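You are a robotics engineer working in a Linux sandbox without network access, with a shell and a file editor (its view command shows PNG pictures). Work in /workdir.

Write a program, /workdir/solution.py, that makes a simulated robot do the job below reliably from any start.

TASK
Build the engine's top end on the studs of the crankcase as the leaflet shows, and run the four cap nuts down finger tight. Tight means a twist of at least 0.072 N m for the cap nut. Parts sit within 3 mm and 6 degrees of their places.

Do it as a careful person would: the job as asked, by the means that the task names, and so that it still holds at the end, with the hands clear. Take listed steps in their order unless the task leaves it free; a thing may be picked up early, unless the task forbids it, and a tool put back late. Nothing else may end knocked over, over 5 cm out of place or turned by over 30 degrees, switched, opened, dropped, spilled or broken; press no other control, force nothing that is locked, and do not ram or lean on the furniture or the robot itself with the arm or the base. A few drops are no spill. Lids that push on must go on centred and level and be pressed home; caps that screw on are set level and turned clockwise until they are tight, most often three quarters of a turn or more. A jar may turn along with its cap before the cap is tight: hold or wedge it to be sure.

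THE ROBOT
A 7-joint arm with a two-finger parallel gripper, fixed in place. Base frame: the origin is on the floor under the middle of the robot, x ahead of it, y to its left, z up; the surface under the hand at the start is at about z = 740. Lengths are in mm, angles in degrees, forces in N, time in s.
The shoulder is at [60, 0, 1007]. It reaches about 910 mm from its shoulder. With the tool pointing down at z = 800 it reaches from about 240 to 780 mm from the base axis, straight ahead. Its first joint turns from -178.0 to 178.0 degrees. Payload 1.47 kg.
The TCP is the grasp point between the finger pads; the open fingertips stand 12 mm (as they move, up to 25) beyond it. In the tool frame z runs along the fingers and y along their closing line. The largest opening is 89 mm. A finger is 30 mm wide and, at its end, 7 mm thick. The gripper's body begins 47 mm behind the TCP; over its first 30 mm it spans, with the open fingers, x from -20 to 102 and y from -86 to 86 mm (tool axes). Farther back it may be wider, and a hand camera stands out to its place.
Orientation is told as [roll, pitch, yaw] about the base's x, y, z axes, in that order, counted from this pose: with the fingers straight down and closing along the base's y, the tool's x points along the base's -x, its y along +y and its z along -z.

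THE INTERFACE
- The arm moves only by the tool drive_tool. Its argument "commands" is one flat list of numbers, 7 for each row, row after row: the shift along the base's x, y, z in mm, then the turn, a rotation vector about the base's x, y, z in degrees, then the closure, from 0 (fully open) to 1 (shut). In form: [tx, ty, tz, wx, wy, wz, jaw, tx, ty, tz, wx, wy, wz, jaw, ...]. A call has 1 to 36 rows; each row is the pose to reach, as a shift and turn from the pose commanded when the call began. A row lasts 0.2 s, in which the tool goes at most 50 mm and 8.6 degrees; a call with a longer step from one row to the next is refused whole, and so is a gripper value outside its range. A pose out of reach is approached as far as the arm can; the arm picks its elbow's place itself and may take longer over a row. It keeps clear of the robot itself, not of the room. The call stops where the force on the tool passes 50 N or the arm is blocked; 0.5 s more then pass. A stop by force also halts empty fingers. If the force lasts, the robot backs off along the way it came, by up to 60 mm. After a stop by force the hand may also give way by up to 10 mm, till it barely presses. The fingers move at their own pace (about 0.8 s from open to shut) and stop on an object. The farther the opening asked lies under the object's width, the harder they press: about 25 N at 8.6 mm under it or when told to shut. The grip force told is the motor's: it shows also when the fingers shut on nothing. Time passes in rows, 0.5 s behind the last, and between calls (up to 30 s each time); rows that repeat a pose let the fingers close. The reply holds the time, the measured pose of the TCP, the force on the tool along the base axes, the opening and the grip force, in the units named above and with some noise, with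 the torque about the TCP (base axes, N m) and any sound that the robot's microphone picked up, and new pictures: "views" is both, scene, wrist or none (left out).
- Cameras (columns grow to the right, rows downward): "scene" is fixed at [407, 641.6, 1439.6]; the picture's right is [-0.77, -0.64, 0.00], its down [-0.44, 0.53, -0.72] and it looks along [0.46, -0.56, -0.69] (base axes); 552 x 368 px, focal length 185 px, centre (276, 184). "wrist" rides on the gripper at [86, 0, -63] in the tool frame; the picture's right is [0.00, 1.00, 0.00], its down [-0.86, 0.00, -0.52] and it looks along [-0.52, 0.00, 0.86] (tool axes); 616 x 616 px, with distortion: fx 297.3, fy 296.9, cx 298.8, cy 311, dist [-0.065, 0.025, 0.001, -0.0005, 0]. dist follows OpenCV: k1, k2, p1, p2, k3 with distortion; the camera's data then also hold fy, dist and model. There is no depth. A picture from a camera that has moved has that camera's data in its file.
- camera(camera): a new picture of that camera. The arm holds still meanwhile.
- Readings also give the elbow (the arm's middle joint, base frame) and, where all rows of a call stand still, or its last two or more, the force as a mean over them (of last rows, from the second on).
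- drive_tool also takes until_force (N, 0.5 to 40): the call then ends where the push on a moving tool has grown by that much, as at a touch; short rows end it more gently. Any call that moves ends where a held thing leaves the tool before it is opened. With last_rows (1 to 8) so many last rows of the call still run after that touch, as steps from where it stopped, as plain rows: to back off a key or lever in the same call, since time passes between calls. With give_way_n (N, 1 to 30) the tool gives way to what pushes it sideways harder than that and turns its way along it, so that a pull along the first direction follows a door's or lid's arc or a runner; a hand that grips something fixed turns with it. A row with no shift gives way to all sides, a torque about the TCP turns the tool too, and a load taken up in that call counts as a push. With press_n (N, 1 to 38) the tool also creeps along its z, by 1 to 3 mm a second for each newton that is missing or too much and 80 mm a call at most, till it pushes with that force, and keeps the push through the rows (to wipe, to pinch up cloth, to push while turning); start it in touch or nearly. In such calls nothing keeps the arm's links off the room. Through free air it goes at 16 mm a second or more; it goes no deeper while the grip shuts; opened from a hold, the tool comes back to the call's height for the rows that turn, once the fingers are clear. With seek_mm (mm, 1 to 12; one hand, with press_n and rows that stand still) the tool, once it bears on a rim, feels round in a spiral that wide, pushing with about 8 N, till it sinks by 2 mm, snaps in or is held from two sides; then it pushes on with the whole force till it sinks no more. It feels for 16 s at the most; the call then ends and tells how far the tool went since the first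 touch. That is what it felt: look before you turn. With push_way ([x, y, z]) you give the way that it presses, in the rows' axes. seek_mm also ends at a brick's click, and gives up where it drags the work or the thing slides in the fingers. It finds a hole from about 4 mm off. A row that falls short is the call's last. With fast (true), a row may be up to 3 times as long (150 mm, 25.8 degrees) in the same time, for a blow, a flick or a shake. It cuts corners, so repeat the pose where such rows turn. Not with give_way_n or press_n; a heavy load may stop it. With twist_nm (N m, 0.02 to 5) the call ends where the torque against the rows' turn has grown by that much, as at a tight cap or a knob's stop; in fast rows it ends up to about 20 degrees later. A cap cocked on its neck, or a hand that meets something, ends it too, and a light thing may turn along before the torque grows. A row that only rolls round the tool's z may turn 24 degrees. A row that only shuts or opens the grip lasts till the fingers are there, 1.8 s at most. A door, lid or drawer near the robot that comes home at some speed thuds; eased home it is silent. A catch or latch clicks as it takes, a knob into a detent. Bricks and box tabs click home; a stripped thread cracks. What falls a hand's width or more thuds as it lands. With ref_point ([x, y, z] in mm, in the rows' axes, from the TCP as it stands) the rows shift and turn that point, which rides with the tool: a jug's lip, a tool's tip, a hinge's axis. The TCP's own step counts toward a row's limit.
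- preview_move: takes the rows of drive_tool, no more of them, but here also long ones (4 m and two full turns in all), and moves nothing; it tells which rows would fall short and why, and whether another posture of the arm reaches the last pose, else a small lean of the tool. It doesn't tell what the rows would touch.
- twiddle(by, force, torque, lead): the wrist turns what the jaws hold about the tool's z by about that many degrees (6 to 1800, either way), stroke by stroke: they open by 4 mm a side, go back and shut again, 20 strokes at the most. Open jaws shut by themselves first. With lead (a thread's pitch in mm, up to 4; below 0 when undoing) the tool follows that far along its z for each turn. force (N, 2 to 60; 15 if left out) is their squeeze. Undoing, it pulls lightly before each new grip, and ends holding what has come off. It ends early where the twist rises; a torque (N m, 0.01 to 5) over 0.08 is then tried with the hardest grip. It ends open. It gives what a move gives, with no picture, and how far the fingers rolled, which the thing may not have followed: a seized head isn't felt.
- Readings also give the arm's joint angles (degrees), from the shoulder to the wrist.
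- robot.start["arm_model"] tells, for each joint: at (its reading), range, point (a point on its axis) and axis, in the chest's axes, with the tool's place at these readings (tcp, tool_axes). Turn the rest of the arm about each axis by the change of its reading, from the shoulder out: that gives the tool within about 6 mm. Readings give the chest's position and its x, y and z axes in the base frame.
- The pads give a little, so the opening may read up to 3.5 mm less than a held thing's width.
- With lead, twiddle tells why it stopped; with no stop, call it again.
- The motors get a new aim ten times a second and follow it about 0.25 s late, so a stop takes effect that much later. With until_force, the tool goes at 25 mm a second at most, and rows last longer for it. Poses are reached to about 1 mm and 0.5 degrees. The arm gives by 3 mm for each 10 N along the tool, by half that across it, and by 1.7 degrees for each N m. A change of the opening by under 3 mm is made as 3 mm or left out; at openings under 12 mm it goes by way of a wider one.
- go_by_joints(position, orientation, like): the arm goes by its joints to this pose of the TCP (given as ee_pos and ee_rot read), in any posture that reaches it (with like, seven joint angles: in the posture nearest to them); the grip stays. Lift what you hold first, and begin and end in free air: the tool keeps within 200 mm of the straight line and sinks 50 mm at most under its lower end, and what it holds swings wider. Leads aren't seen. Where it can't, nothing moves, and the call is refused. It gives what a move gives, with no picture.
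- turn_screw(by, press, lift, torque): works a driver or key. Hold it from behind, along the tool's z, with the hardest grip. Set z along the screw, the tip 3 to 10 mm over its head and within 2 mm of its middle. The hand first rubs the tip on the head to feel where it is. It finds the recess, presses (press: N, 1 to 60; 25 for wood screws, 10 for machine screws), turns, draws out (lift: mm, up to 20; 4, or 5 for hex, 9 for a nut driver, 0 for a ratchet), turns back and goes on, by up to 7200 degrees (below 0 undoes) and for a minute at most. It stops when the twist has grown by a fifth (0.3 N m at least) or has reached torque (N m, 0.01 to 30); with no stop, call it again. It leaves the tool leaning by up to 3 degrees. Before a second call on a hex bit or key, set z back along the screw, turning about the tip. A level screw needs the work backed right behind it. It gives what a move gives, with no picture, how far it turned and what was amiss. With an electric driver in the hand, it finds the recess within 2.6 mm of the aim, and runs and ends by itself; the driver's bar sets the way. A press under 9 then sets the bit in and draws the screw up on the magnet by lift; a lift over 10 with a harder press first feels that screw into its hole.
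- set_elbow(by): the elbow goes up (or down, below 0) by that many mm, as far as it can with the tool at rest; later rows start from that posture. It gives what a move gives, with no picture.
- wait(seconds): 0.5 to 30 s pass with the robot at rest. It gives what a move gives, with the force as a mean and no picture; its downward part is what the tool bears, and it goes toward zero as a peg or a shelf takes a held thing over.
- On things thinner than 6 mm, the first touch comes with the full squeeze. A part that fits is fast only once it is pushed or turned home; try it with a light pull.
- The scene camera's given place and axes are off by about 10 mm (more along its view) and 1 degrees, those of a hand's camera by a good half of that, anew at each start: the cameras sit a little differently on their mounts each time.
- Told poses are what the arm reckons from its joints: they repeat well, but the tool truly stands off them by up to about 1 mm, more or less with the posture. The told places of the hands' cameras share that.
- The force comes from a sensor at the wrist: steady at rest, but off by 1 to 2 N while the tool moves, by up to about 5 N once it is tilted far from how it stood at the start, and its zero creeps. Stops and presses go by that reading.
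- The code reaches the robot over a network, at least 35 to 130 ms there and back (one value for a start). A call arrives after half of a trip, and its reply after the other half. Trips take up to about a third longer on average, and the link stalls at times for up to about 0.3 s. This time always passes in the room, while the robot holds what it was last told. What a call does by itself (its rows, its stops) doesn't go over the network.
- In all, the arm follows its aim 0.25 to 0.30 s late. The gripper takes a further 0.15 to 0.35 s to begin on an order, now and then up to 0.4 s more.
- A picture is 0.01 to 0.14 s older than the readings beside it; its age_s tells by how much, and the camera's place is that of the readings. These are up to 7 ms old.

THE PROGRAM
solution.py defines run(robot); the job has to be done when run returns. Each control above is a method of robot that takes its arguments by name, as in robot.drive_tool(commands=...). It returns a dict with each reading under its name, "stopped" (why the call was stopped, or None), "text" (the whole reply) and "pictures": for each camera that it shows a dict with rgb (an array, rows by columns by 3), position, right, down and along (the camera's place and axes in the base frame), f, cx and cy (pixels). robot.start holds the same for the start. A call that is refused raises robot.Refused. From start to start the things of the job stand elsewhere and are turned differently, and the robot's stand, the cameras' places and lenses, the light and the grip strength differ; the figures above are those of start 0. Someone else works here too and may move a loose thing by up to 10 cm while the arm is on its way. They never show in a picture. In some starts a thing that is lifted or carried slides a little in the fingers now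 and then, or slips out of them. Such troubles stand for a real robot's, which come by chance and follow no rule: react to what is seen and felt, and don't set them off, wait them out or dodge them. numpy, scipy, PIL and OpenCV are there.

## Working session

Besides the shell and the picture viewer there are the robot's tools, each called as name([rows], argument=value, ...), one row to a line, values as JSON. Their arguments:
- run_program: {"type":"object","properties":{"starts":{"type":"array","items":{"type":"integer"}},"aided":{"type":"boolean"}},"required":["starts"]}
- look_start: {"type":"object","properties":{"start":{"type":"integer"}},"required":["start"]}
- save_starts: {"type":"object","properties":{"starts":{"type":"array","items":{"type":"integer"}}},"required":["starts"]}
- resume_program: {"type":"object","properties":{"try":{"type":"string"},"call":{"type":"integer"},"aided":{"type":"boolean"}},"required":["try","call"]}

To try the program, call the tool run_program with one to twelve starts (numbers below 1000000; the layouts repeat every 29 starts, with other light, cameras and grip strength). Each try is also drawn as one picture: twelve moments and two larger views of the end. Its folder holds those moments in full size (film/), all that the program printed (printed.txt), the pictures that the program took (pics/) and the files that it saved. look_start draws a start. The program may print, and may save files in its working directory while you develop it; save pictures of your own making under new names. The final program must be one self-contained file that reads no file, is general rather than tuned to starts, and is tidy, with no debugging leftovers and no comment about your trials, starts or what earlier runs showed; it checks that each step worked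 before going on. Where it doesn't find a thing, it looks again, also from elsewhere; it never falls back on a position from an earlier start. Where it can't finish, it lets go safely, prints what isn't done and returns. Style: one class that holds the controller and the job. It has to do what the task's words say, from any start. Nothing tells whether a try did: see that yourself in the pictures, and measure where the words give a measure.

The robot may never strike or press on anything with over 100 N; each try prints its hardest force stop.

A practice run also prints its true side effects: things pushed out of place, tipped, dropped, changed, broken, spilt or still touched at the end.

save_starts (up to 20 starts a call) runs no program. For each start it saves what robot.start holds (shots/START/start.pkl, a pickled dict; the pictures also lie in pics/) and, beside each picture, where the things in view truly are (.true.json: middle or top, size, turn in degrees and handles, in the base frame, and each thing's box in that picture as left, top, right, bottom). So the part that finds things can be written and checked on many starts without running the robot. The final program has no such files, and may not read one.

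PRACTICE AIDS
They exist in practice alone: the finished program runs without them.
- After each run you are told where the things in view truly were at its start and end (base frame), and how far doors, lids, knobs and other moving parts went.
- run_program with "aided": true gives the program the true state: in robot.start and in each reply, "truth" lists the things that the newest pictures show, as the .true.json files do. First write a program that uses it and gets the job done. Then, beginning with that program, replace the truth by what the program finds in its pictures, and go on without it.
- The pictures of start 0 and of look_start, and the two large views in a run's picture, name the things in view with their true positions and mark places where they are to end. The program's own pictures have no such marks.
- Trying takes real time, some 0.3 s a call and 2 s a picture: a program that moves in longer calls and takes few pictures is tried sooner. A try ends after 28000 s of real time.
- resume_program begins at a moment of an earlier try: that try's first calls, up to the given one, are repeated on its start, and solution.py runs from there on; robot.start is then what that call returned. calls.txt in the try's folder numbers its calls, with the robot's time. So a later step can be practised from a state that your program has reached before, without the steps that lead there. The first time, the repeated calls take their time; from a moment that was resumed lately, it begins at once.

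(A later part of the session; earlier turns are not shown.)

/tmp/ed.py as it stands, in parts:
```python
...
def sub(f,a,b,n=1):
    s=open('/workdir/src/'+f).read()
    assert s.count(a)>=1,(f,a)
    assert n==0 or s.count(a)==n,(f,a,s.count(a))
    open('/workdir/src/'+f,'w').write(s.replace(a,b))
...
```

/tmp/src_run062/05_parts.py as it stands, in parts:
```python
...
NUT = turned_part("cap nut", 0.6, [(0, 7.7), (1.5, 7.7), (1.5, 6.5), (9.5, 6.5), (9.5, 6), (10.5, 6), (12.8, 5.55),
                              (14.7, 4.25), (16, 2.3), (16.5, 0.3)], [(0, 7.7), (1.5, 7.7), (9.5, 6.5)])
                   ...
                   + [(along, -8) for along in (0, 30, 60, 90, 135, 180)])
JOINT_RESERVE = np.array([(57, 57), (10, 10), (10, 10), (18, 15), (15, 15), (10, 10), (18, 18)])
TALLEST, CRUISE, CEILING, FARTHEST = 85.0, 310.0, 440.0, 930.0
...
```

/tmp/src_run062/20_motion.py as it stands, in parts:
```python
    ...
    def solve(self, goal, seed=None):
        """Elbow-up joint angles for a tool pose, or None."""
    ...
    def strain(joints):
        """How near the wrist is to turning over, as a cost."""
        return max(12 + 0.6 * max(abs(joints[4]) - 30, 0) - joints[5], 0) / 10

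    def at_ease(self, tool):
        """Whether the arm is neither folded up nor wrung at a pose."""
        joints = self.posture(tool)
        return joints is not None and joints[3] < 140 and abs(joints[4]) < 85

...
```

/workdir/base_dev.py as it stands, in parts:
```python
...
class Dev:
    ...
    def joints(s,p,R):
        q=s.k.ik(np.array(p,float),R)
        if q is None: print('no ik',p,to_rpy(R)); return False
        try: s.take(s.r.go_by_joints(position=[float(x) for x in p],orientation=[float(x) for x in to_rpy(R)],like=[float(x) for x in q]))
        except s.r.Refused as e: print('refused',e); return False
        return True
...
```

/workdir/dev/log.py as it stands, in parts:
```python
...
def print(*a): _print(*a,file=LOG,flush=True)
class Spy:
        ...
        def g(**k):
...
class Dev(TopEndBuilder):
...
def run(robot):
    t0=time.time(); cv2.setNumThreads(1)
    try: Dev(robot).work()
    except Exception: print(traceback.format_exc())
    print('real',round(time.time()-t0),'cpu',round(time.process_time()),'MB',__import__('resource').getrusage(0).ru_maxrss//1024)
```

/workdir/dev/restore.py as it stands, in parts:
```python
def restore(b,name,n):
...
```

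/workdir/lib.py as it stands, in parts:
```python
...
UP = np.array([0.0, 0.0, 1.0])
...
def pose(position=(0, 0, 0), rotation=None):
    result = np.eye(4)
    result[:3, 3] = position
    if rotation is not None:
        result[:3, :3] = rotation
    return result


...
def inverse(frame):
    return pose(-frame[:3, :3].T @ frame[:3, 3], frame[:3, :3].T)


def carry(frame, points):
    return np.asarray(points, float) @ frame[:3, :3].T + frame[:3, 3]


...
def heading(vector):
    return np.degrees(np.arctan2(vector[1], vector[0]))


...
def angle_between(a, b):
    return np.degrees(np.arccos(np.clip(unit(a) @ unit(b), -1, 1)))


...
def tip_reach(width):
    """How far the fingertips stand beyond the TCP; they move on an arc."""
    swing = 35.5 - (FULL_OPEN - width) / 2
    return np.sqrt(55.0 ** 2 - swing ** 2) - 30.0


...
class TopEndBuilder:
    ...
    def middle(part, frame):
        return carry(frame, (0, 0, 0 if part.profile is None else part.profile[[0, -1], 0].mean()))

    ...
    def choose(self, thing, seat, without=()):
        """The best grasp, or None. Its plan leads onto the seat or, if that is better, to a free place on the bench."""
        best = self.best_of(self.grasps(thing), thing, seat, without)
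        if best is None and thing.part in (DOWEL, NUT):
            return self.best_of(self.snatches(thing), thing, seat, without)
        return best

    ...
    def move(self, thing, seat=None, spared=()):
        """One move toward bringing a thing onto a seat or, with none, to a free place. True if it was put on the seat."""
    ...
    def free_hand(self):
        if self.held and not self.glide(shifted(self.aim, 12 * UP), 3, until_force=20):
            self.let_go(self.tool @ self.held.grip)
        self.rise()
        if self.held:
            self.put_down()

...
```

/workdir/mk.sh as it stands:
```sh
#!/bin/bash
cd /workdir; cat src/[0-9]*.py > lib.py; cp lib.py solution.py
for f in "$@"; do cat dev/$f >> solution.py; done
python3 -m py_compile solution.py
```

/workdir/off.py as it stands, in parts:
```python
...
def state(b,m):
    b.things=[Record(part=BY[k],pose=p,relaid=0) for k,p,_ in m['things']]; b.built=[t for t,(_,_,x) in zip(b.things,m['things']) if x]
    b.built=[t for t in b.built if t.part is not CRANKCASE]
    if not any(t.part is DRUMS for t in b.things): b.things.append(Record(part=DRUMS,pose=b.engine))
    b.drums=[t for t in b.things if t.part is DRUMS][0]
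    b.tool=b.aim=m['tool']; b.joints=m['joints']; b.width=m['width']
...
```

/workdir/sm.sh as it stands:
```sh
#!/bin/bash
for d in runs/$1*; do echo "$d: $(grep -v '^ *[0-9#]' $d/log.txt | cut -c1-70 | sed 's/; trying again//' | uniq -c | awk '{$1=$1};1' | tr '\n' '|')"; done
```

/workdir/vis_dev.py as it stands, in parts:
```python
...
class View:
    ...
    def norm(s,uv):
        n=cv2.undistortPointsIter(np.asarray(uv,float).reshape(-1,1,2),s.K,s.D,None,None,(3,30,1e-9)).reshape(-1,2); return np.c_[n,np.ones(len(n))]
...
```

```bash
cd /workdir && python3 - <<'E'
import sys; sys.path.insert(0,'/tmp')
from ed import *
sub('05_parts.py',"(10, 10), (18, 18)])","(10, 10), (3, 3)])")
sub('20_motion.py','''        """How near the wrist is to turning over, as a cost."""
        return max(12 + 0.6 * max(abs(joints[4]) - 30, 0) - joints[5], 0) / 10''','''        """How near the wrist is to turning over, or to the end of its roll, as a cost."""
        return max(12 + 0.6 * max(abs(joints[4]) - 30, 0) - joints[5], 0) / 10 + 15 * (abs(joints[6]) > 157)''')
sub('20_motion.py',"joints[3] < 140 and abs(joints[4]) < 85","np.all(np.abs(joints[[3, 4, 6]]) < (140, 85, 157))")
E
./mk.sh log.py; cat > /tmp/n3.py <<'E'
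import sys; sys.path.insert(0,'/workdir')
from off import *
for name in ('062_start258','054_start171','050_start26'):
  try: b=run(name)
  except Exception as e: print(name,e); continue
  L=[m for m in b.M if m['tag'] in('locate',) and m['info'][0]=='cap nut' and np.linalg.norm(carry(inverse(b.area),m['info'][1][:3,3])[:2]-(12,-80))<25]
  seen=[]
  for m in L:
    if any(np.allclose(m['info'][1],s) for s in seen): continue
    seen.append(m['info'][1])
    if len(seen)>5: break
    state(b,m)
    t=min((t for t in b.things if t.part is NUT),key=lambda t:np.linalg.norm(t.pose[:3,3]-m['info'][1][:3,3])); t.pose=m['info'][1]
    t0=time.time(); g=b.choose(t,None)
    s=''
    if g:
        T=inverse(b.area)@g.tool; s='cost %.1f open %.0f side %.0f tilt %.0f j7 %.0f tip %s'%(g.cost,g.opening,heading(T[:3,0]),angle_between(T[:3,2],-UP),b.solve(g.tool)[6],carry(T,(0,0,tip_reach(g.hold))))
    print(name,m['n'],len(b.built),carry(inverse(b.area),b.middle(NUT,t.pose)),'axis %.0f'%heading(b.area[:3,:3].T@t.pose[:3,2]),s,'%.1fs'%(time.time()-t0))
E
python3 /tmp/n3.py
```

```text
062_start258 43 0 [  9.07 -82.53   6.75] axis -99 cost 30.6 open 28 side -84 tilt 0 j7 169 tip [ 11.06 -87.37   3.62] 0.9s
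062_start258 63 0 [ 31.87 -96.06   6.75] axis -92 cost 22.6 open 22 side -77 tilt 35 j7 41 tip [ 29.42 -78.89  12.6 ] 0.9s
062_start258 79 0 [  8.96 -81.15   6.5 ] axis -92 cost 30.9 open 25 side -87 tilt 0 j7 172 tip [  9.92 -87.11   2.5 ] 5.7s
062_start258 100 0 [ 34.16 -94.56   6.75] axis -94 cost 23.8 open 22 side -79 tilt 27 j7 89 tip [ 31.27 -76.67  10.15] 1.1s
062_start258 116 0 [  8.67 -81.03   6.75] axis -93 cost 30.9 open 25 side -87 tilt 0 j7 172 tip [  9.76 -86.98   2.75] 5.5s
054_start171 44 0 [  4.07 -85.09   6.75] axis -96  6.1s
054_start171 63 0 [  25.93 -101.6     6.75] axis -103 cost 22.8 open 21 side -103 tilt 18 j7 136 tip [ 29.12 -83.69   8.72] 1.0s
054_start171 77 0 [ 10.84 -85.58   6.75] axis -112 cost 20.0 open 21 side -88 tilt 12 j7 154 tip [ 12.58 -86.65   5.95] 6.0s
054_start171 98 0 [  29.44 -100.12    7.  ] axis -114 cost 22.0 open 30 side -84 tilt 35 j7 41 tip [ 29.53 -83.35  12.25] 1.3s
054_start171 112 0 [ 18.74 -84.86   6.75] axis -127 cost 35.3 open 22 side -93 tilt 12 j7 161 tip [ 20.59 -86.09   5.94] 6.1s
050_start26 41 0 [  8.55 -86.     6.75] axis -101 cost 16.6 open 26 side -88 tilt 12 j7 156 tip [  9.95 -87.07   5.41] 5.1s
050_start26 80 0 [  8.46 -86.4    6.75] axis -99 cost 16.5 open 26 side -88 tilt 12 j7 156 tip [  9.75 -87.48   5.41] 4.9s
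050_start26 126 0 [  8.81 -86.42   6.75] axis -103 cost 16.7 open 26 side -88 tilt 12 j7 156 tip [ 10.33 -87.49   5.41] 4.7s
050_start26 168 0 [  8.58 -86.51   6.5 ] axis -101 cost 16.8 open 26 side -88 tilt 12 j7 156 tip [  9.98 -87.58   5.41] 5.4s
050_start26 211 0 [  8.81 -86.42   6.5 ] axis -105 cost 30.6 open 28 side -90 tilt 0 j7 169 tip [ 10.29 -91.44   3.37] 0.8s
```

```bash
cd /workdir && sed -n 40,50p runs/062_start258/calls.txt; cat > dev/x2.py <<'E'
def run(robot):
    cv2.setNumThreads(1)
    b=Dev(robot); restore(b,'062_start258',43)
    for k in range(3):
        L=[t for t in b.things if t.part is NUT and np.linalg.norm(carry(inverse(b.area),t.pose[:3,3])[:2]-(12,-80))<45]
        if not L: print('DONE'); break
        try: b.move(L[0])
        except Exception: print(traceback.format_exc()); b.free_hand()
E
./mk.sh log.py restore.py x2.py; cat dev/log.py | head -120
```

```text
40 86.8 s drive_tool
41 118.2 s drive_tool
42 120.2 s drive_tool
43 121.0 s drive_tool
44 122.5 s drive_tool
45 127.5 s drive_tool
46 131.5 s drive_tool
47 133.3 s go_by_joints
48 134.5 s drive_tool
49 135.3 s drive_tool
50 153.1 s drive_tool


import pickle, time, traceback, json, os, sys
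T0=time.time()
LOG=open("log.txt","w")
_print=print
np.set_printoptions(precision=1,suppress=True,linewidth=200)
def print(*a): _print(*a,file=LOG,flush=True)
class Spy:
    def __init__(s,robot): s.r=robot; s.start=robot.start; s.Refused=robot.Refused; s.n=0; s.calls=open('moves.txt','w')
    def __getattr__(s,name):
        f=getattr(s.r,name)
        def g(**k):
            s.n+=1; r=f(**k); o={a:b for a,b in k.items() if a!='commands'}
            _print(s.n,name,len(k.get('commands',[]))//7,o,'t',r.get('t'),r.get('ee_pos'),r.get('ee_rot'),'F',r.get('mean force',r.get('wrist_force')),'w',r.get('gripper_width'),r.get('gripper_force'),'q',r.get('joint angles'),file=s.calls,flush=True)
            snd=[(a,b) for a,b in r.items() if 'sound' in a and b]
            if r.get('stopped') or snd or 'seek_mm' in k or name=='twiddle':
                extra={a:b for a,b in r.items() if a not in ('t','ee_pos','ee_rot','wrist_force','ft_torque','gripper_width','gripper_force','joint angles','elbow','text','pictures','truth','stopped','mean force') and not a.startswith('chest')}
                print('      #%d %s z%.1f F%s w%.1f'%(s.n,name[:5],r['ee_pos'][2],r['wrist_force'],r['gripper_width']),str(r.get('stopped'))[:150],extra or '')
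                _print(r['text'],file=s.calls,flush=True)
            return r
        return g
TRUE={BASE_GASKET:('base gasket',12.4),FIRE_GASKET:('fire ring gasket',12.4),COVER_GASKET:('cover gasket',12.4),BARREL:('new cylinder barrel',7.9),HEAD:('new cylinder head',7.9),COVER:('finned cam cover',12.4),DOWEL:('hollow dowel',0),NUT:('cap nut',0),CAMSHAFT:('new camshaft',0),BLOCK:('dowel block',0),RACK:('gasket rest',0)}
class Dev(TopEndBuilder):
    tag=''
    def __init__(s,robot):
        s.meta=[]; s.truth=[]
        super().__init__(Spy(robot))
    def say(s,*a): print('%4.0f'%s.reply['t'],*a)
    def snap(s):
        v=super().snap(); s.truth=s.reply.get('truth') or []; v.n=s.robot.n
        s.meta.append(dict(n=s.robot.n,tag=s.tag,told=v.told,tool=v.tool,width=v.width,lens=v.lens,dist=v.dist,truth=s.truth,joints=s.joints,
             held=s.held and (s.held.thing.part.name,s.held.grip),things=[(t.part.name,t.pose,t in s.built) for t in s.things],info=getattr(s,'info',None)))
        s.dump(); return v
    def dump(s):
        pickle.dump(dict(meta=s.meta,mount=s.mount,told_axes=s.told_axes,area=s.area,engine=s.engine,start={k:v for k,v in s.robot.start.items() if k!='pictures'}),open('meta.pk','wb'))
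    def err(s,part,F):
        if part not in TRUE: return ''
        name,off=TRUE[part]; c=s.middle(part,F) if part.profile is not None else carry(F,(-off,0,-part.height/2))
        T=[t for t in s.truth if t['name']==name]
        if not T: return ''
        t=min(T,key=lambda t:np.linalg.norm(c-t['centre']))
        return 'true-est %s tilt %s/%.0f'%(s.engine[:3,:3].T@(t['centre']-c),t.get('tilt'),angle_between(F[:3,2],UP))+(' yaw %.1f'%wrap(t['yaw']-heading(F[:3,0] if part.profile is None else F[:3,2])) if part not in(DOWEL,NUT) else '')
    def where(s,t): return '%s %s r%.0f'%(t.part.name,np.round(carry(inverse(s.area),t.pose[:3,3])).astype(int).tolist(),np.linalg.norm((t.pose[:3,3]-s.shoulder)[:2]))
    def survey(s):
        s.tag='survey'; super().survey(); s.say('engine',s.engine[:3,3],round(heading(s.engine[:3,0]),2)); return True
    def calibrate(s,V):
        n=super().calibrate(V); s.say('cal',n); return n
    def take_stock(s,V):
        super().take_stock(V); s.say('stock',' '.join('%s%.2f'%(t.part.name[0]+t.part.name[-1],t.score) for t in s.things if t not in s.built and hasattr(t,'score')))
        pickle.dump((s.ground,s.bench_top),open('ground.pk','wb'))
    def scan(s):
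        s.tag='scan'; return super().scan()
    def detect_toppled(s,V,p,z,count=1,anew=None):
        s.fits=[]; f=super().detect_toppled(V,p,z,count,anew)
        if f: s.say('  TOPPLED',p.name,'%.3f'%f[0].score,f[0].pose[2,:3].round(2),s.err(p,f[0].pose))
        return f
    def locate(s,t):
        s.tag='locate'; s.info=(t.part.name,t.pose); old=t.pose; super().locate(t); s.say('  locate',s.where(t),'moved %.1f'%gap(old,t.pose)[0],s.err(t.part,t.pose))
    def take(s,t,g):
        s.tag='confirm'; s.info=(t.part.name,t.pose)
        s.say('  take',t.part.name,'lean %.0f roll %.0f open %.0f cost %.1f'%(-np.degrees(np.arcsin(g.tool[2,0])),np.degrees(np.arcsin(g.tool[2,1])),g.opening,g.cost),'seat' if g.seats else 'PARK','TUCKED' if abs(g.start[2,3]-g.tool[2,3]-25)>.01 else '')
        super().take(t,g); s.say('  held w%.1f'%s.width)
    def weigh(s,V,p,g,r):
        t=super().weigh(V,p,g,r)
        if s.tag=='confirm': s.say('  confirm %.2f'%t.score,s.middle(p,t.pose)-s.middle(p,g),s.err(p,g))
        return t
    def find_fitted(s,V,p,seat):
        sc,F=super().find_fitted(V,p,seat); s.say('  fitted %.2f'%sc,s.engine[:3,:3].T@(s.middle(p,F)-s.middle(p,seat)),'tilt %.1f'%angle_between(F[:3,2],seat[:3,2])); return sc,F
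    def dragging(s,t):
        T,d=super().dragging(t); s.say('  DRAG',s.where(t),d,T[2,:2]); return T,d
    def shut_in(s,t):
        r=super().shut_in(t)
        if r: s.say('shut in',s.where(t))
        return r
    def swing(s,g,q):
        r=super().swing(g,q)
        if not r: s.say('  swing refused')
        return r
    def inspect(s):
        s.tag='inspect'; g=s.held.grip; p=s.held.thing.part
        if p.profile is not None and s.width<40: s.snap()
        super().inspect(); h=s.held.grip
        s.say('  inspect',h[:3,3]-g[:3,3],turn_of(h@inverse(g)),s.err(p,s.tool@h))
    def lower(s,e,h):
        super().lower(e,h); s.say('  lowered to %+.1f'%(s.tool[2,3]-h),s.force)
    def put_down(s):
        t=s.held.thing; super().put_down(); s.say('  parked',s.where(t))
    def examine(s,p,seat):
        s.tag='sits'; s.info=(p.name,seat); r=super().examine(p,seat); s.say('  examined',None if r is None else s.sits(Record(part=p,pose=r),seat),s.err(p,seat)); return r
    def rub(s,rows,press,*a,**k):
        p=carry(inverse(s.engine),s.tool[:3,3]); super().rub(rows,press,*a,**k); s.say('  rubbed',p,'->',carry(inverse(s.engine),s.tool[:3,3]),s.force)
    def roll_out(s,t,T,pinch,stroke):
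        s.say('  ROLL',carry(inverse(s.engine),t.pose[:3,3]),carry(inverse(s.engine),T[:3,3]),np.linalg.norm(stroke).round(1)); super().roll_out(t,T,pinch,stroke)
    def shake_down(s,t,seat):
        s.say('  SHAKE'); super().shake_down(t,seat)
    def pressing(s,t,seat):
        T=super().pressing(t,seat); s.say('  pressing z %.1f lean %.0f'%(T[2,3],-np.degrees(np.arcsin(T[2,0])))); return T
    def run_down(s,h):
        super().run_down(h); s.say('  tight at %+.1f'%(s.tool[2,3]-h))
    def recheck_nuts(s):
        s.say('== recheck #%d'%s.robot.n); super().recheck_nuts()
    def install(s,p,seat):
        s.say('==',p.name,'#%d'%s.robot.n,'real %.0f'%(time.time()-T0)); super().install(p,seat)
def run(robot):
    t0=time.time(); cv2.setNumThreads(1)
    try: Dev(robot).work()
    except Exception: print(traceback.format_exc())
    print('real',round(time.time()-t0),'cpu',round(time.process_time()),'MB',__import__('resource').getrusage(0).ru_maxrss//1024)
```

resume_program(try="062_start258", call=43)

```text
start 258: the program ran to its end; ended at 193 s after 36 calls; force stops 0; side effects: none; picture: runs/063_start258/film.png
truly, at the start (base frame, mm): new cylinder barrel middle [582.0, 46.0, 778.0], turned 144.0 degrees; new cylinder head middle [608.0, 200.0, 766.0], turned 133.0 degrees; finned cam cover middle [784.0, 229.0, 752.0], turned 14.0 degrees; base gasket middle [239.0, 478.0, 753.0], turned -46.0 degrees; fire ring gasket middle [319.0, 556.0, 753.0], turned -46.0 degrees; cover gasket middle [399.0, 634.0, 753.0], turned -46.0 degrees; hollow dowel middle [201.0, 377.0, 748.0], turned -30.0 degrees; hollow dowel middle [530.0, 497.0, 748.0], turned 23.0 degrees; hollow dowel middle [648.0, 300.0, 748.0], turned -66.0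 degrees; hollow dowel middle [685.0, 158.0, 748.0], turned -134.0 degrees; new camshaft middle [414.0, 446.0, 755.0], turned 34.0 degrees; cap nut middle [549.0, 142.0, 748.0], turned -164.0 degrees; cap nut middle [303.0, 555.0, 762.0], turned 45.0 degrees; cap nut middle [425.0, 275.0, 746.0], turned -48.0 degrees; cap nut middle [466.0, 226.0, 746.0], turned -122.0 degrees
truly, at the end (base frame, mm): new cylinder barrel middle [582.0, 46.0, 778.0], turned 144.0 degrees; new cylinder head middle [608.0, 200.0, 766.0], turned 133.0 degrees; finned cam cover middle [784.0, 229.0, 752.0], turned 14.0 degrees; base gasket middle [239.0, 478.0, 753.0], turned -46.0 degrees; fire ring gasket middle [319.0, 556.0, 753.0], turned -46.0 degrees; cover gasket middle [399.0, 634.0, 753.0], turned -46.0 degrees; hollow dowel middle [201.0, 377.0, 748.0], turned -30.0 degrees; hollow dowel middle [530.0, 497.0, 748.0], turned 23.0 degrees; new camshaft middle [414.0, 446.0, 755.0], turned 34.0 degrees; cap nut middle [549.0, 142.0, 748.0], turned -164.0 degrees; cap nut middle [303.0, 555.0, 762.0], turned 45.0 degrees; cap nut middle [165.0, 407.0, 746.0], turned 61.0 degrees; cap nut middle [466.0, 226.0, 746.0], turned -122.0 degrees; gasket rest middle [320.0, 556.0, 746.0], turned -46.0 degrees; dowel block middle [370.0, 238.0, 749.0], turned -45.0 degrees
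```

```bash
cd /workdir && cat runs/063_start258/log.txt | cut -c1-200; grep -v "^t:\|^ee_\|^wrist\|^ft_\|^gripper\|^joint\|^elbow\|^chest" runs/063_start258/moves.txt | cut -c1-230 | sed -n 8,30p
```

```text
 138   locate cap nut [10, -74, 8] r465 moved 0.7 
 138   take cap nut lean -0 roll 0 open 25 cost 30.9 PARK 
 161   confirm 0.94 [ 0.2 -0.2  0.2] 
 171   held w15.7
 192   parked cap nut [-278, -180, 4] r434
DONE
8 drive_tool 3 {} t 137.4 [419.5, 234.4, 909.7] [0.0, 1.0, 83.8] F [0.1, 0.1, 0.0] w 88.9 0.2 q [30.4, -3.1, 3.0, 130.3, -0.8, 53.5, 130.1]
9 drive_tool 1 {'views': 'wrist'} t 138.2 [419.3, 234.3, 909.8] [0.0, 1.0, 83.8] F [-0.17, 0.09, 0.04] w 88.9 0.1 q [30.5, -3.2, 2.9, 130.4, -0.8, 53.5, 130.1]
10 drive_tool 1 {} t 146.5 [419.3, 234.3, 909.8] [0.0, 1.0, 83.8] F [-0.17, 0.09, -0.03] w 24.8 0.2 q [30.5, -3.2, 2.9, 130.4, -0.8, 53.5, 130.1]
11 drive_tool 2 {} t 147.5 [419.3, 234.3, 909.8] [0.0, 1.0, 83.8] F [-0.2, 0.11, -0.02] w 24.8 0.1 q [30.5, -3.2, 2.9, 130.4, -0.8, 53.5, 130.1]
12 drive_tool 3 {} t 148.8 [419.2, 234.4, 985.1] [-0.1, 0.9, 83.8] F [-0.1, -0.1, 0.2] w 24.8 0.0 q [30.0, -7.9, 3.3, 122.5, -0.3, 65.9, 129.7]
13 drive_tool 6 {} t 150.6 [421.6, 269.6, 967.6] [-0.2, 0.2, 45.0] F [-0.4, -0.3, 0.1] w 24.8 0.0 q [29.3, -3.3, 7.4, 120.6, 0.2, 62.9, 171.6]
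14 drive_tool 7 {'until_force': 7} t 158.2 [421.3, 269.1, 792.5] [-0.3, 0.2, 45.2] F [-0.3, 0.0, 0.0] w 24.8 0.1 q [29.5, 13.5, 7.1, 132.6, -3.5, 34.2, 174.2]
15 drive_tool 1 {} t 159.1 [421.2, 269.1, 792.7] [-0.3, 0.2, 45.2] F [-0.21, -0.02, -0.02] w 24.8 0.1 q [29.5, 13.4, 7.1, 132.6, -3.5, 34.2, 174.2]
16 drive_tool 1 {} t 159.9 [421.2, 269.6, 792.7] [0.1, -0.1, 44.8] F [-0.5, 0.1, -0.1] w 24.8 0.2 q [29.3, 13.4, 7.3, 132.7, -2.8, 33.9, 173.9]
17 drive_tool 1 {'views': 'wrist'} t 160.7 [421.6, 269.6, 793.0] [0.1, -0.1, 44.9] F [-0.23, -0.06, -0.04] w 24.8 0.0 q [29.3, 13.4, 7.2, 132.6, -2.8, 34.0, 173.9]
18 drive_tool 6 {'until_force': 6} t 162.6 [421.6, 269.6, 767.4] [0.1, -0.1, 44.8] F [-0.1, 0.3, 0.3] w 24.8 0.1 q [29.8, 17.1, 6.6, 132.9, -3.8, 30.0, 174.6]
19 drive_tool 1 {} t 163.4 [421.6, 269.6, 767.6] [0.1, -0.1, 44.9] F [-0.14, 0.03, 0.2] w 24.8 0.1 q [29.8, 17.1, 6.7, 132.9, -3.7, 30.0, 174.6]
20 drive_tool 1 {} t 164.6 [421.6, 269.6, 767.5] [0.1, -0.1, 44.9] F [-0.1, 0.02, 0.17] w 15.7 28.0 q [29.8, 17.1, 6.7, 132.9, -3.8, 30.0, 174.6]
21 drive_tool 2 {} t 165.6 [421.6, 269.7, 767.6] [0.1, -0.1, 44.9] F [-0.11, 0.01, 0.17] w 15.7 28.0 q [29.8, 17.1, 6.7, 132.9, -3.7, 30.0, 174.6]
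22 drive_tool 6 {'until_force': 20} t 167.4 [421.0, 269.7, 793.2] [0.1, -0.2, 44.8] F [0.1, 0.2, -0.2] w 15.7 28.3 q [29.6, 13.3, 7.0, 132.8, -2.7, 33.9, 173.8]
23 drive_tool 4 {} t 168.9 [421.2, 269.8, 817.6] [0.1, -0.2, 44.9] F [-0.2, -0.1, 0.1] w 15.7 27.8 q [29.5, 10.0, 7.2, 132.1, -1.9, 37.8, 173.3]
24 drive_tool 6 {} t 170.7 [421.5, 268.8, 967.5] [0.1, -0.1, 44.8] F [-0.1, -0.1, 0.0] w 15.7 27.2 q [28.8, -3.6, 7.6, 120.9, 0.7, 62.6, 171.2]
25 drive_tool 2 {} t 172.0 [421.1, 268.8, 1017.1] [0.2, 0.0, 44.9] F [-0.2, 0.3, -0.6] w 15.7 27.7 q [28.5, -5.4, 7.8, 114.5, 0.9, 70.8, 171.0]
26 drive_tool 19 {} t 176.4 [153.4, 433.6, 1022.8] [16.5, 67.1, 145.7] F [-0.2, 1.3, -0.9] w 15.7 28.5 q [82.2, 40.8, 24.3, 68.4, -46.7, 136.4, 141.5]
27 go_by_joints 0 {'position': [153.2582328173059, 433.7261416438014, 1022.4520486745331], 'orientation': [16.78524935174224, 66.96599322684473, 146.1475480056551], 'like': [97.23682631221739, 38.24661416087536, -0.019418225193452
28 drive_tool 5 {} t 179.4 [153.8, 433.7, 897.6] [17.1, 66.9, 146.5] F [-0.2, 1.5, -0.7] w 15.7 28.0 q [95.7, 45.5, 0.7, 77.8, -33.6, 117.0, 143.5]
29 drive_tool 4 {'until_force': 7} t 184.0 [153.3, 433.6, 796.9] [17.1, 67.0, 146.6] F [-0.3, 1.2, -0.9] w 15.7 28.0 q [95.3, 55.9, 0.6, 76.6, -32.0, 109.1, 148.4]
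30 drive_tool 1 {} t 184.8 [153.3, 433.6, 797.2] [17.1, 67.0, 146.6] F [-0.04, 1.39, -0.94] w 15.7 27.9 q [95.3, 55.9, 0.6, 76.6, -32.1, 109.1, 148.4]
```

```bash
cd /workdir && sed -i 's/(10, 10), (3, 3)\])/(10, 10), (0, 0)])/' src/05_parts.py && ./mk.sh log.py; cat /tmp/sl.py | head -40; python3 /tmp/sl.py 2>&1 | tail -60
```

```text
import sys; sys.path.insert(0,'/workdir')
from off import *
import re
rows=[]
for d in sorted(sum([glob.glob('runs/%s_*'%r) for r in ('041','042','044','050','054','060','062')],[])):
    try: D=pickle.load(open(d+'/meta.pk','rb'))
    except Exception: continue
    A=D['area']; L=open(d+'/log.txt').read().split('\n')
    mv={}
    for l in open(d+'/moves.txt'):
        m=re.match(r'(\d+) (\w+) .* t ([\d.]+) \[(.*?)\] \[.*? w ([\d.]+)',l)
        if m: mv[int(m[1])]=(float(m[3]),np.array([float(x) for x in m[4].split(',')]),float(m[5]))
    g,top=pickle.load(open(d+'/ground.pk','rb')); edge=cv2.distanceTransform(top,cv2.DIST_L2,5)-cv2.distanceTransform(1-top,cv2.DIST_L2,5)
    for i,l in enumerate(L):
        m=re.match('the (.*) has left the fingers',l)
        if not m: continue
        k=re.match(r' *#(\d+)',L[i-1])
        if not k or 'left' not in L[i-1]: print(d[5:],m[1],'?',L[i-1][:60]); continue
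        n=int(k[1]); t,p,w=mv[n]; q=carry(inverse(A),p)
        src=[x for x in L[:i] if 'locate '+m[1] in x][-1]; s=eval(re.search(r'\[.*?\]',src)[0])
        nxt=[x for x in L[i:] if 'locate '+m[1] in x][:1]; e=eval(re.search(r'\[.*?\]',nxt[0])[0]) if nxt else None
        c=np.clip(np.int32(q[:2]+AREA),0,2*AREA)
        print(d[5:],'%-16s'%m[1],'from',s[:2],'slip at',np.int32(q).tolist(),'edge %d'%edge[c[1],c[0]],'next',e,'went %s'%(e and int(np.hypot(*(np.array(e[:2])-q[:2])))))
041_start64 cap nut          from [-196, 140] slip at [-196, 139, 231] edge 146 next [-198, 139, 0] went 1
041_start71 cap nut ?       #760 drive z1031.5 F[0.5, 0.0, 5.6] w0.0 stopped in ro
041_start71 cap nut ? 2269 stock bk0.99 rk0.75 ct0.70
042_start89 head             from [251, -23] slip at [217, -19, 280] edge 228 next [251, -27, 51] went 34
042_start89 cap nut          from [309, -169] slip at [230, -69, 332] edge 179 next [-327, -133, 0] went 560
042_start89 cap nut          from [285, -89] slip at [-94, 182, 294] edge 245 next [-319, 136, -1] went 229
042_start89 cap nut          from [-111, -93] slip at [179, -81, 304] edge 163 next [-23, 255, 8] went 392
042_start90 base gasket      from [-237, -123] slip at [-28, 4, 245] edge 237 next None went None
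042_start98 cap nut          from [-297, -56] slip at [279, -195, 116] edge 41 next [-265, 39, 14] went 592
042_start98 cap nut ? 2109 stock bk0.87 rk0.80 ct0.73
044_start118 dowel            from [86, 103] slip at [22, 46, 307] edge 287 next [41, 130, 5] went 85
044_start118 cover gasket ? 1143   inspect [0. 0. 0.] [0. 0. 0.] true-est [  1.1  -0.9 -
044_start125 dowel            from [-130, -52] slip at [-130, -59, 277] edge 173 next [-126, -41, 0] went 19
044_start125 cover gasket     from [-231, 76] slip at [-206, 24, 301] edge 134 next [-199, 47, 8] went 23
044_start129 dowel            from [-152, -28] slip at [-152, -28, 328] edge 196 next [-118, -77, 3] went 60
044_start129 cap nut          from [145, 62] slip at [137, 60, 235] edge 297 next [227, -29, -2] went 126
044_start129 cap nut          from [-195, 96] slip at [-193, 88, 86] edge 159 next [-139, 105, 6] went 57
044_start130 fire ring gasket from [-241, -41] slip at [-208, -44, 161] edge 140 next [-233, -40, 13] went 24
044_start130 cover            from [105, 192] slip at [44, 109, 312] edge 338 next [61, 144, 25] went 38
044_start133 dowel            from [-161, -46] slip at [-160, -45, 152] edge 184 next [-159, 11, 5] went 56
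044_start133 barrel           from [304, -167] slip at [52, -180, 273] edge 56 next None went None
050_start25 head             from [289, 82] slip at [257, 73, 335] edge 306 next [290, 81, 52] went 33
050_start28 base gasket      from [-243, -121] slip at [-214, -121, 81] edge 107 next [-238, -120, 14] went 23
050_start28 cover            from [177, 122] slip at [177, 123, 156] edge 294 next [172, 97, 25] went 26
050_start28 cover            from [172, 97] slip at [172, 99, 56] edge 319 next [172, 96, 25] went 3
050_start28 cap nut          from [-251, -200] slip at [-134, -73, 306] edge 156 next [-167, -98, 0] went 41
054_start167 dowel            from [-216, 194] slip at [-217, 186, 54] edge 115 next [-227, 168, 4] went 20
054_start167 cap nut          from [167, 10] slip at [161, 10, 328] edge 255 next [166, 10, 0] went 4
054_start171 dowel            from [-67, 150] slip at [-21, 110, 306] edge 323 next [45, 137, 4] went 71
054_start171 fire ring gasket from [-251, 52] slip at [-279, 53, 55] edge 65 next [-251, 52, 14] went 28
054_start171 cap nut          from [-110, -152] slip at [204, -149, 254] edge 97 next [145, -229, 8] went 99
054_start172 barrel           from [274, -112] slip at [271, -79, 108] edge 148 next [280, -100, 76] went 22
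054_start172 cover            from [198, 144] slip at [196, 141, 305] edge 249 next [149, 165, 25] went 52
054_start172 cap nut          from [208, -20] slip at [31, -28, 304] edge 211 next [-103, -156, 20] went 185
054_start172 cap nut          from [-103, -155] slip at [-97, -149, 64] edge 95 next [-111, -143, 20] went 15
054_start185 dowel            from [-79, 205] slip at [-79, 204, 154] edge 253 next [17, 175, 5] went 100
054_start185 head             from [166, -19] slip at [145, -7, 338] edge 239 next None went None
060_start203 cover            from [270, 149] slip at [268, 149, 307] edge 290 next [250, 140, 25] went 20
060_start203 cover            from [250, 140] slip at [249, 142, 156] edge 300 next [220, 110, 25] went 43
060_start203 cap nut          from [-272, 133] slip at [175, 120, 128] edge 333 next [188, 109, 0] went 16
060_start211 fire ring gasket from [-243, -22] slip at [-270, -21, 132] edge 74 next [-285, -29, 14] went 16
060_start211 cap nut          from [207, -76] slip at [90, 0, 305] edge 236 next [121, -15, 0] went 34
060_start213 dowel            from [-222, 169] slip at [-199, 130, 294] edge 149 next [-150, 169, 0] went 63
060_start213 cap nut          from [-240, 35] slip at [212, 35, 156] edge 252 next [211, 38, 0] went 2
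060_start213 cap nut          from [196, -92] slip at [195, -91, 53] edge 125 next [206, -89, 8] went 10
060_start213 cap nut ?       #947 drive z1031.4 F[-0.1, -1.9, 5.8] w0.0 stopped in 
062_start233 cap nut          from [56, -55] slip at [141, -42, 209] edge 190 next [127, 7, 0] went 51
062_start233 camshaft         from [309, -53] slip at [308, -52, 233] edge 179 next [307, -51, 13] went 1
062_start235 camshaft         from [330, 44] slip at [330, 43, 74] edge 272 next [236, -17, 15] went 111
062_start241 barrel           from [309, -155] slip at [326, -134, 363] edge 116 next None went None
062_start245 camshaft ?  709   confirm 0.62 [-2.5  0.3 -1.8] 
062_start245 cap nut          from [-130, 26] slip at [204, -19, 96] edge 228 next [207, -18, 0] went 2
062_start247 dowel            from [-70, 56] slip at [-227, -150, 84] edge 74 next [-213, -128, 4] went 26
062_start247 cover            from [251, 151] slip at [132, 102, 324] edge 351 next [151, 112, 25] went 20
062_start247 cover            from [151, 112] slip at [152, 110, 157] edge 341 next [146, 118, 24] went 9
062_start253 cap nut ?       #595 twidd z1028.7 F[-0.1, -0.2, 0.1] w0.0 the grip sh
062_start253 cap nut          from [-227, 110] slip at [208, -51, 128] edge 181 next [209, -40, 0] went 11
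062_start259 dowel            from [128, 132] slip at [127, 131, 303] edge 281 next [175, -180, 0] went 315
062_start259 cover gasket     from [-240, 127] slip at [-118, 86, 334] edge 222 next [-173, 98, 10] went 55
062_start259 cap nut ? 2351   confirm 0.96 [ 0.  -0.2  0. ] 
```

```bash
cd /workdir && ./sm.sh 062 | cut -c1-400; grep -n -B14 -A12 "trying again" runs/062_start233/log.txt | cut -c1-170 | head -120
```

```text
runs/062_start233: 1 the cap nut has left the fingers|1 the dowel is not where it was seen|1 the dowel has stuck over its seat|1 the dowel may have been moved|1 the camshaft has left the fingers|1 The top end is built and its four cap nuts are tight.|1 real 2792 cpu 362 MB 386|
runs/062_start235: 1 the camshaft has left the fingers|1 The top end is built and its four cap nuts are tight.|1 real 2126 cpu 165 MB 351|
runs/062_start241: 1 the barrel has left the fingers|13 no barrel is in sight|1 Stopped: no barrel is in sight. Not fitted: barrel, dowel, dowel, fire|1 real 2547 cpu 973 MB 388|
runs/062_start243: 1 the dowel may have been moved|1 The top end is built and its four cap nuts are tight.|1 real 2209 cpu 201 MB 365|
runs/062_start245: 1 the camshaft has left the fingers|1 the cap nut has left the fingers|1 the cap nut is not where it was seen|1 the cap nut does not find its stud|1 The top end is built and its four cap nuts are tight.|1 real 2409 cpu 239 MB 330|
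runs/062_start247: 1 the dowel has left the fingers|1 the dowel may have been moved|2 the cover has left the fingers|1 The top end is built and its four cap nuts are tight.|1 real 2485 cpu 270 MB 367|
runs/062_start250: 1 The top end is built and its four cap nuts are tight.|1 real 1960 cpu 155 MB 307|
runs/062_start251: 1 the dowel is not where it was seen|1 the camshaft may have been moved|1 The top end is built and its four cap nuts are tight.|1 real 2168 cpu 212 MB 339|
runs/062_start253: 2 the cap nut has left the fingers|1 The top end is built and its four cap nuts are tight.|1 real 2104 cpu 187 MB 319|
runs/062_start258: 1 something is in the hand's way down|2 the fingers did not get the cap nut|1 the cap nut may have been moved|1 The top end is built and its four cap nuts are tight.|1 real 3168 cpu 497 MB 314|
runs/062_start259: 1 the dowel has left the fingers|1 the cover gasket has left the fingers|1 no cap nut is in sight|1 the cap nut has left the fingers|1 The top end is built and its four cap nuts are tight.|1 real 2535 cpu 247 MB 378|
1-  92 cal 4437
2-  92 stock bk0.99 rk0.75 bl0.95 hd0.99 cr0.93 bt0.90 ft0.87 ct0.94 ct0.56 ct0.91 ct0.91 ct0.70 ct0.76 dl0.82 dl0.75 dl0.63 dl0.60
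3-  92 engine [ 530.  -149.8  840. ] -89.97
4-  92 shut in cap nut [62, -50, 8] r470
5- 138   locate cap nut [60, -49, 8] r470 moved 1.4 
6- 138   ROLL [ 63.7 -51.1 -92.2] [ 89.4 -59.7 -61. ] 9.9
7- 165   rubbed [ 80.7 -59.6 -61. ] -> [ 79.3 -70.2 -60.9] [-0.8 -2.1  1. ]
8- 169 shut in cap nut [57, -54, 8] r464
9- 186   locate cap nut [56, -55, 8] r463 moved 1.4 
10- 186   take cap nut lean 4 roll -10 open 20 cost 21.3 PARK TUCKED
11- 202   confirm 0.85 [ 0.2  1.2 -1. ] 
12- 215   held w12.4
13-      #87 drive z949.5 F[-0.4, -0.4, 0.2] w0.0 stopped in row 9: the held thing left the tool; the commanded pose is now the measured one {"joints allow a turn about t
14:the cap nut has left the fingers; trying again
15- 273 stock bk0.95 rk0.76 bl0.85 hd0.98 cr0.88 bt0.91 ft0.88 ct0.94 ct0.60 ct0.91 ct0.91 ct0.86 ct0.69 dl0.73 dl0.70 dl0.64 dl0.35
16- 273 == dowel #109 real 578
17:the dowel is not where it was seen; trying again
18- 395 stock bk0.98 rk0.73 bl0.96 hd0.99 cr0.86 bt0.92 ft0.88 ct0.92 ct0.59 ct0.92 ct0.91 ct0.90 ct0.66 dl0.73 dl0.68 dl0.67 dl0.60
19- 440   locate dowel [-147, 149, 0] r617 moved 0.5 
20- 440   take dowel lean 30 roll 0 open 23 cost 4.3 seat 
21- 458   confirm 0.57 [-0.5 -0.6 -0. ] 
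22- 468   held w10.0
23- 474   inspect [0. 0. 0.] [0. 0. 0.] 
24- 486   lowered to -0.1 [-1.1  0.2  0. ]
25- 500   fitted 0.92 [ 0.  0. -1.] tilt 0.0
26- 500   examined True 
27- 500 == dowel #190 real 782
28- 516   locate dowel [247, -30, -1] r593 moved 0.8 
29- 516   take dowel lean 24 roll 0 open 23 cost 5.6 seat 
--
50- 692   inspect [-0.2 -0.1  0.4] [ 0.  -0.   0.2] 
51-      #300 drive z1051.6 F[-1.4, 0.1, -6.5] w25.6 stopped in row 3: the force on the tool changed by as much as was asked; the commanded pose now lies on the row's lin
52- 705   lowered to -0.5 [-0.4 -0.4 -6.9]
53- 719   fitted 0.90 [-0.7  0.3  0. ] tilt 0.2
54- 719   examined True 
55- 719 == dowel #312 real 932
56- 739   locate dowel [146, 32, 0] r582 moved 0.5 
57- 739   take dowel lean -0 roll 0 open 23 cost 1.1 seat 
58- 755   confirm 0.68 [ 0.3 -0.5 -0.1] 
59- 765   held w10.0
60- 770   inspect [0. 0. 0.] [0. 0. 0.] 
61- 781   lowered to +0.1 [-1.6 -0.1  0.6]
62- 794   fitted 1.13 [0. 0. 8.] tilt 0.0
63- 794   examined False 
64:the dowel has stuck over its seat; trying again
65- 794   take dowel lean 30 roll 0 open 23 cost 5.7 seat 
66- 826   held w10.0
67- 830   inspect [0. 0. 0.] [0. 0. 0.] 
68- 843   lowered to +0.3 [-1.9  0.4  0.3]
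69- 855   fitted 1.22 [0. 0. 0.] tilt 0.0
70- 855   examined True 
71- 855 == dowel #386 real 1049
72- 875   locate dowel [-49, -78, 0] r404 moved 0.3 
73- 875   DRAG dowel [-49, -78, 0] r404 [-24.   0.   0.] [-0.2 -0.4]
74-      #406 drive z780.9 F[-2.4, -0.4, 1.6] w0.0 stopped in row 8: the force on the tool changed by as much as was asked; the commanded pose now lies on the row's line,
75- 916   rubbed [-54.4 -84.6 -59.1] -> [ -54.  -109.   -62.2] [-2.  -0.5  0.7]
76- 938   locate dowel [-48, -81, 5] r401 moved 21.6 
77- 955   locate dowel [-49, -81, 4] r401 moved 1.0 
78- 955   take dowel lean 35 roll 0 open 20 cost 20.4 PARK 
79- 974   confirm 0.00 [-13.8  -0.9   0.7] 
80:the dowel may have been moved; trying again
81-1045 stock bk0.90 rk0.72 hd0.99 cr0.92 ft0.88 ct0.94 ct0.62 ct0.91 ct0.90 ct0.72 dl0.86
82-1084 stock bk0.99 rk0.76 hd0.99 cr0.96 ft0.91 ct0.95 ct0.62 ct0.92 ct0.90 ct0.87 ct0.75 dl0.85
83-1139   locate dowel [-49, -81, 5] r401 moved 16.1 
84-1139   take dowel lean 35 roll 0 open 20 cost 26.6 PARK 
85-1172   held w10.0
86-1196   parked dowel [192, -128, 0] r484
87-1211   locate dowel [194, -124, 5] r488 moved 6.2 
88-1211   take dowel lean -0 roll 0 open 22 cost 0.8 seat 
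89-1227   confirm 0.76 [-0.6 -0.3 -0.8] 
90-1236   held w10.0
91-1248   inspect [0. 0. 0.] [0. 0. 0.] 
92-1260   lowered to -0.0 [-0.2 -1.8  1.1]
--
108-1393   confirm 0.96 [ 0.   0.4 -0.4] 
109-1403   held w26.8
110-1410   inspect [-0.3 -0.1  0.2] [-0.  -0.1  0. ] 
111-      #641 drive z990.2 F[-1.4, -0.3, -6.5] w26.8 stopped in row 11: the force on the tool changed by as much as was asked; the commanded pose now lies on the row's l
112-      #643 drive z973.1 F[-1.7, -0.6, -4.3] w26.8 stopped in row 6: the force on the tool changed by as much as was asked; the commanded pose now lies on the row's li
113-1422   lowered to +6.6 [-1.7 -0.6 -4.3]
114-1434   fitted 0.90 [-0.   0.3  0.1] tilt 0.2
115-1434   examined True 
116-1434 == camshaft #652 real 1464
117-1445   locate camshaft [309, -53, 13] r621 moved 1.3 
118-1445   take camshaft lean 0 roll -2 open 89 cost 0.6 seat 
119-1460   confirm 0.50 [-2.4  1.2 -1.9] 
120-1470   held w80.0
121-      #674 drive z973.5 F[-2.3, -0.3, 0.8] w45.6 stopped in row 4: the held thing left the tool; the commanded pose is now the measured one {"joints allow a turn abou
122:the camshaft has left the fingers; trying again
123-1538 stock bk0.96 rk0.72 cr0.94 ct0.94 ct0.61 ct0.93 ct0.90 ct0.89 ct0.72
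124-1561   locate camshaft [307, -51, 13] r621 moved 1.1 
125-1561   take camshaft lean 0 roll -3 open 89 cost 0.8 seat 
126-1573   confirm 0.54 [-2.   0.9 -1.8] 
127-1584   held w80.0
128-1591   inspect [0. 0. 0.] [0. 0. 0.] 
129-1600   lowered to +0.0 [-2.2 -0.1 -0.6]
130-1613   fitted 0.63 [-1.5  0.   0.1] tilt 0.8
131-1613   examined True 
132-1613 == cover gasket #740 real 1587
133-1626   locate cover gasket [-253, 84, 13] r561 moved 0.3 
134-1626   take cover gasket lean -0 roll 0 open 84 cost 1.8 seat 
```

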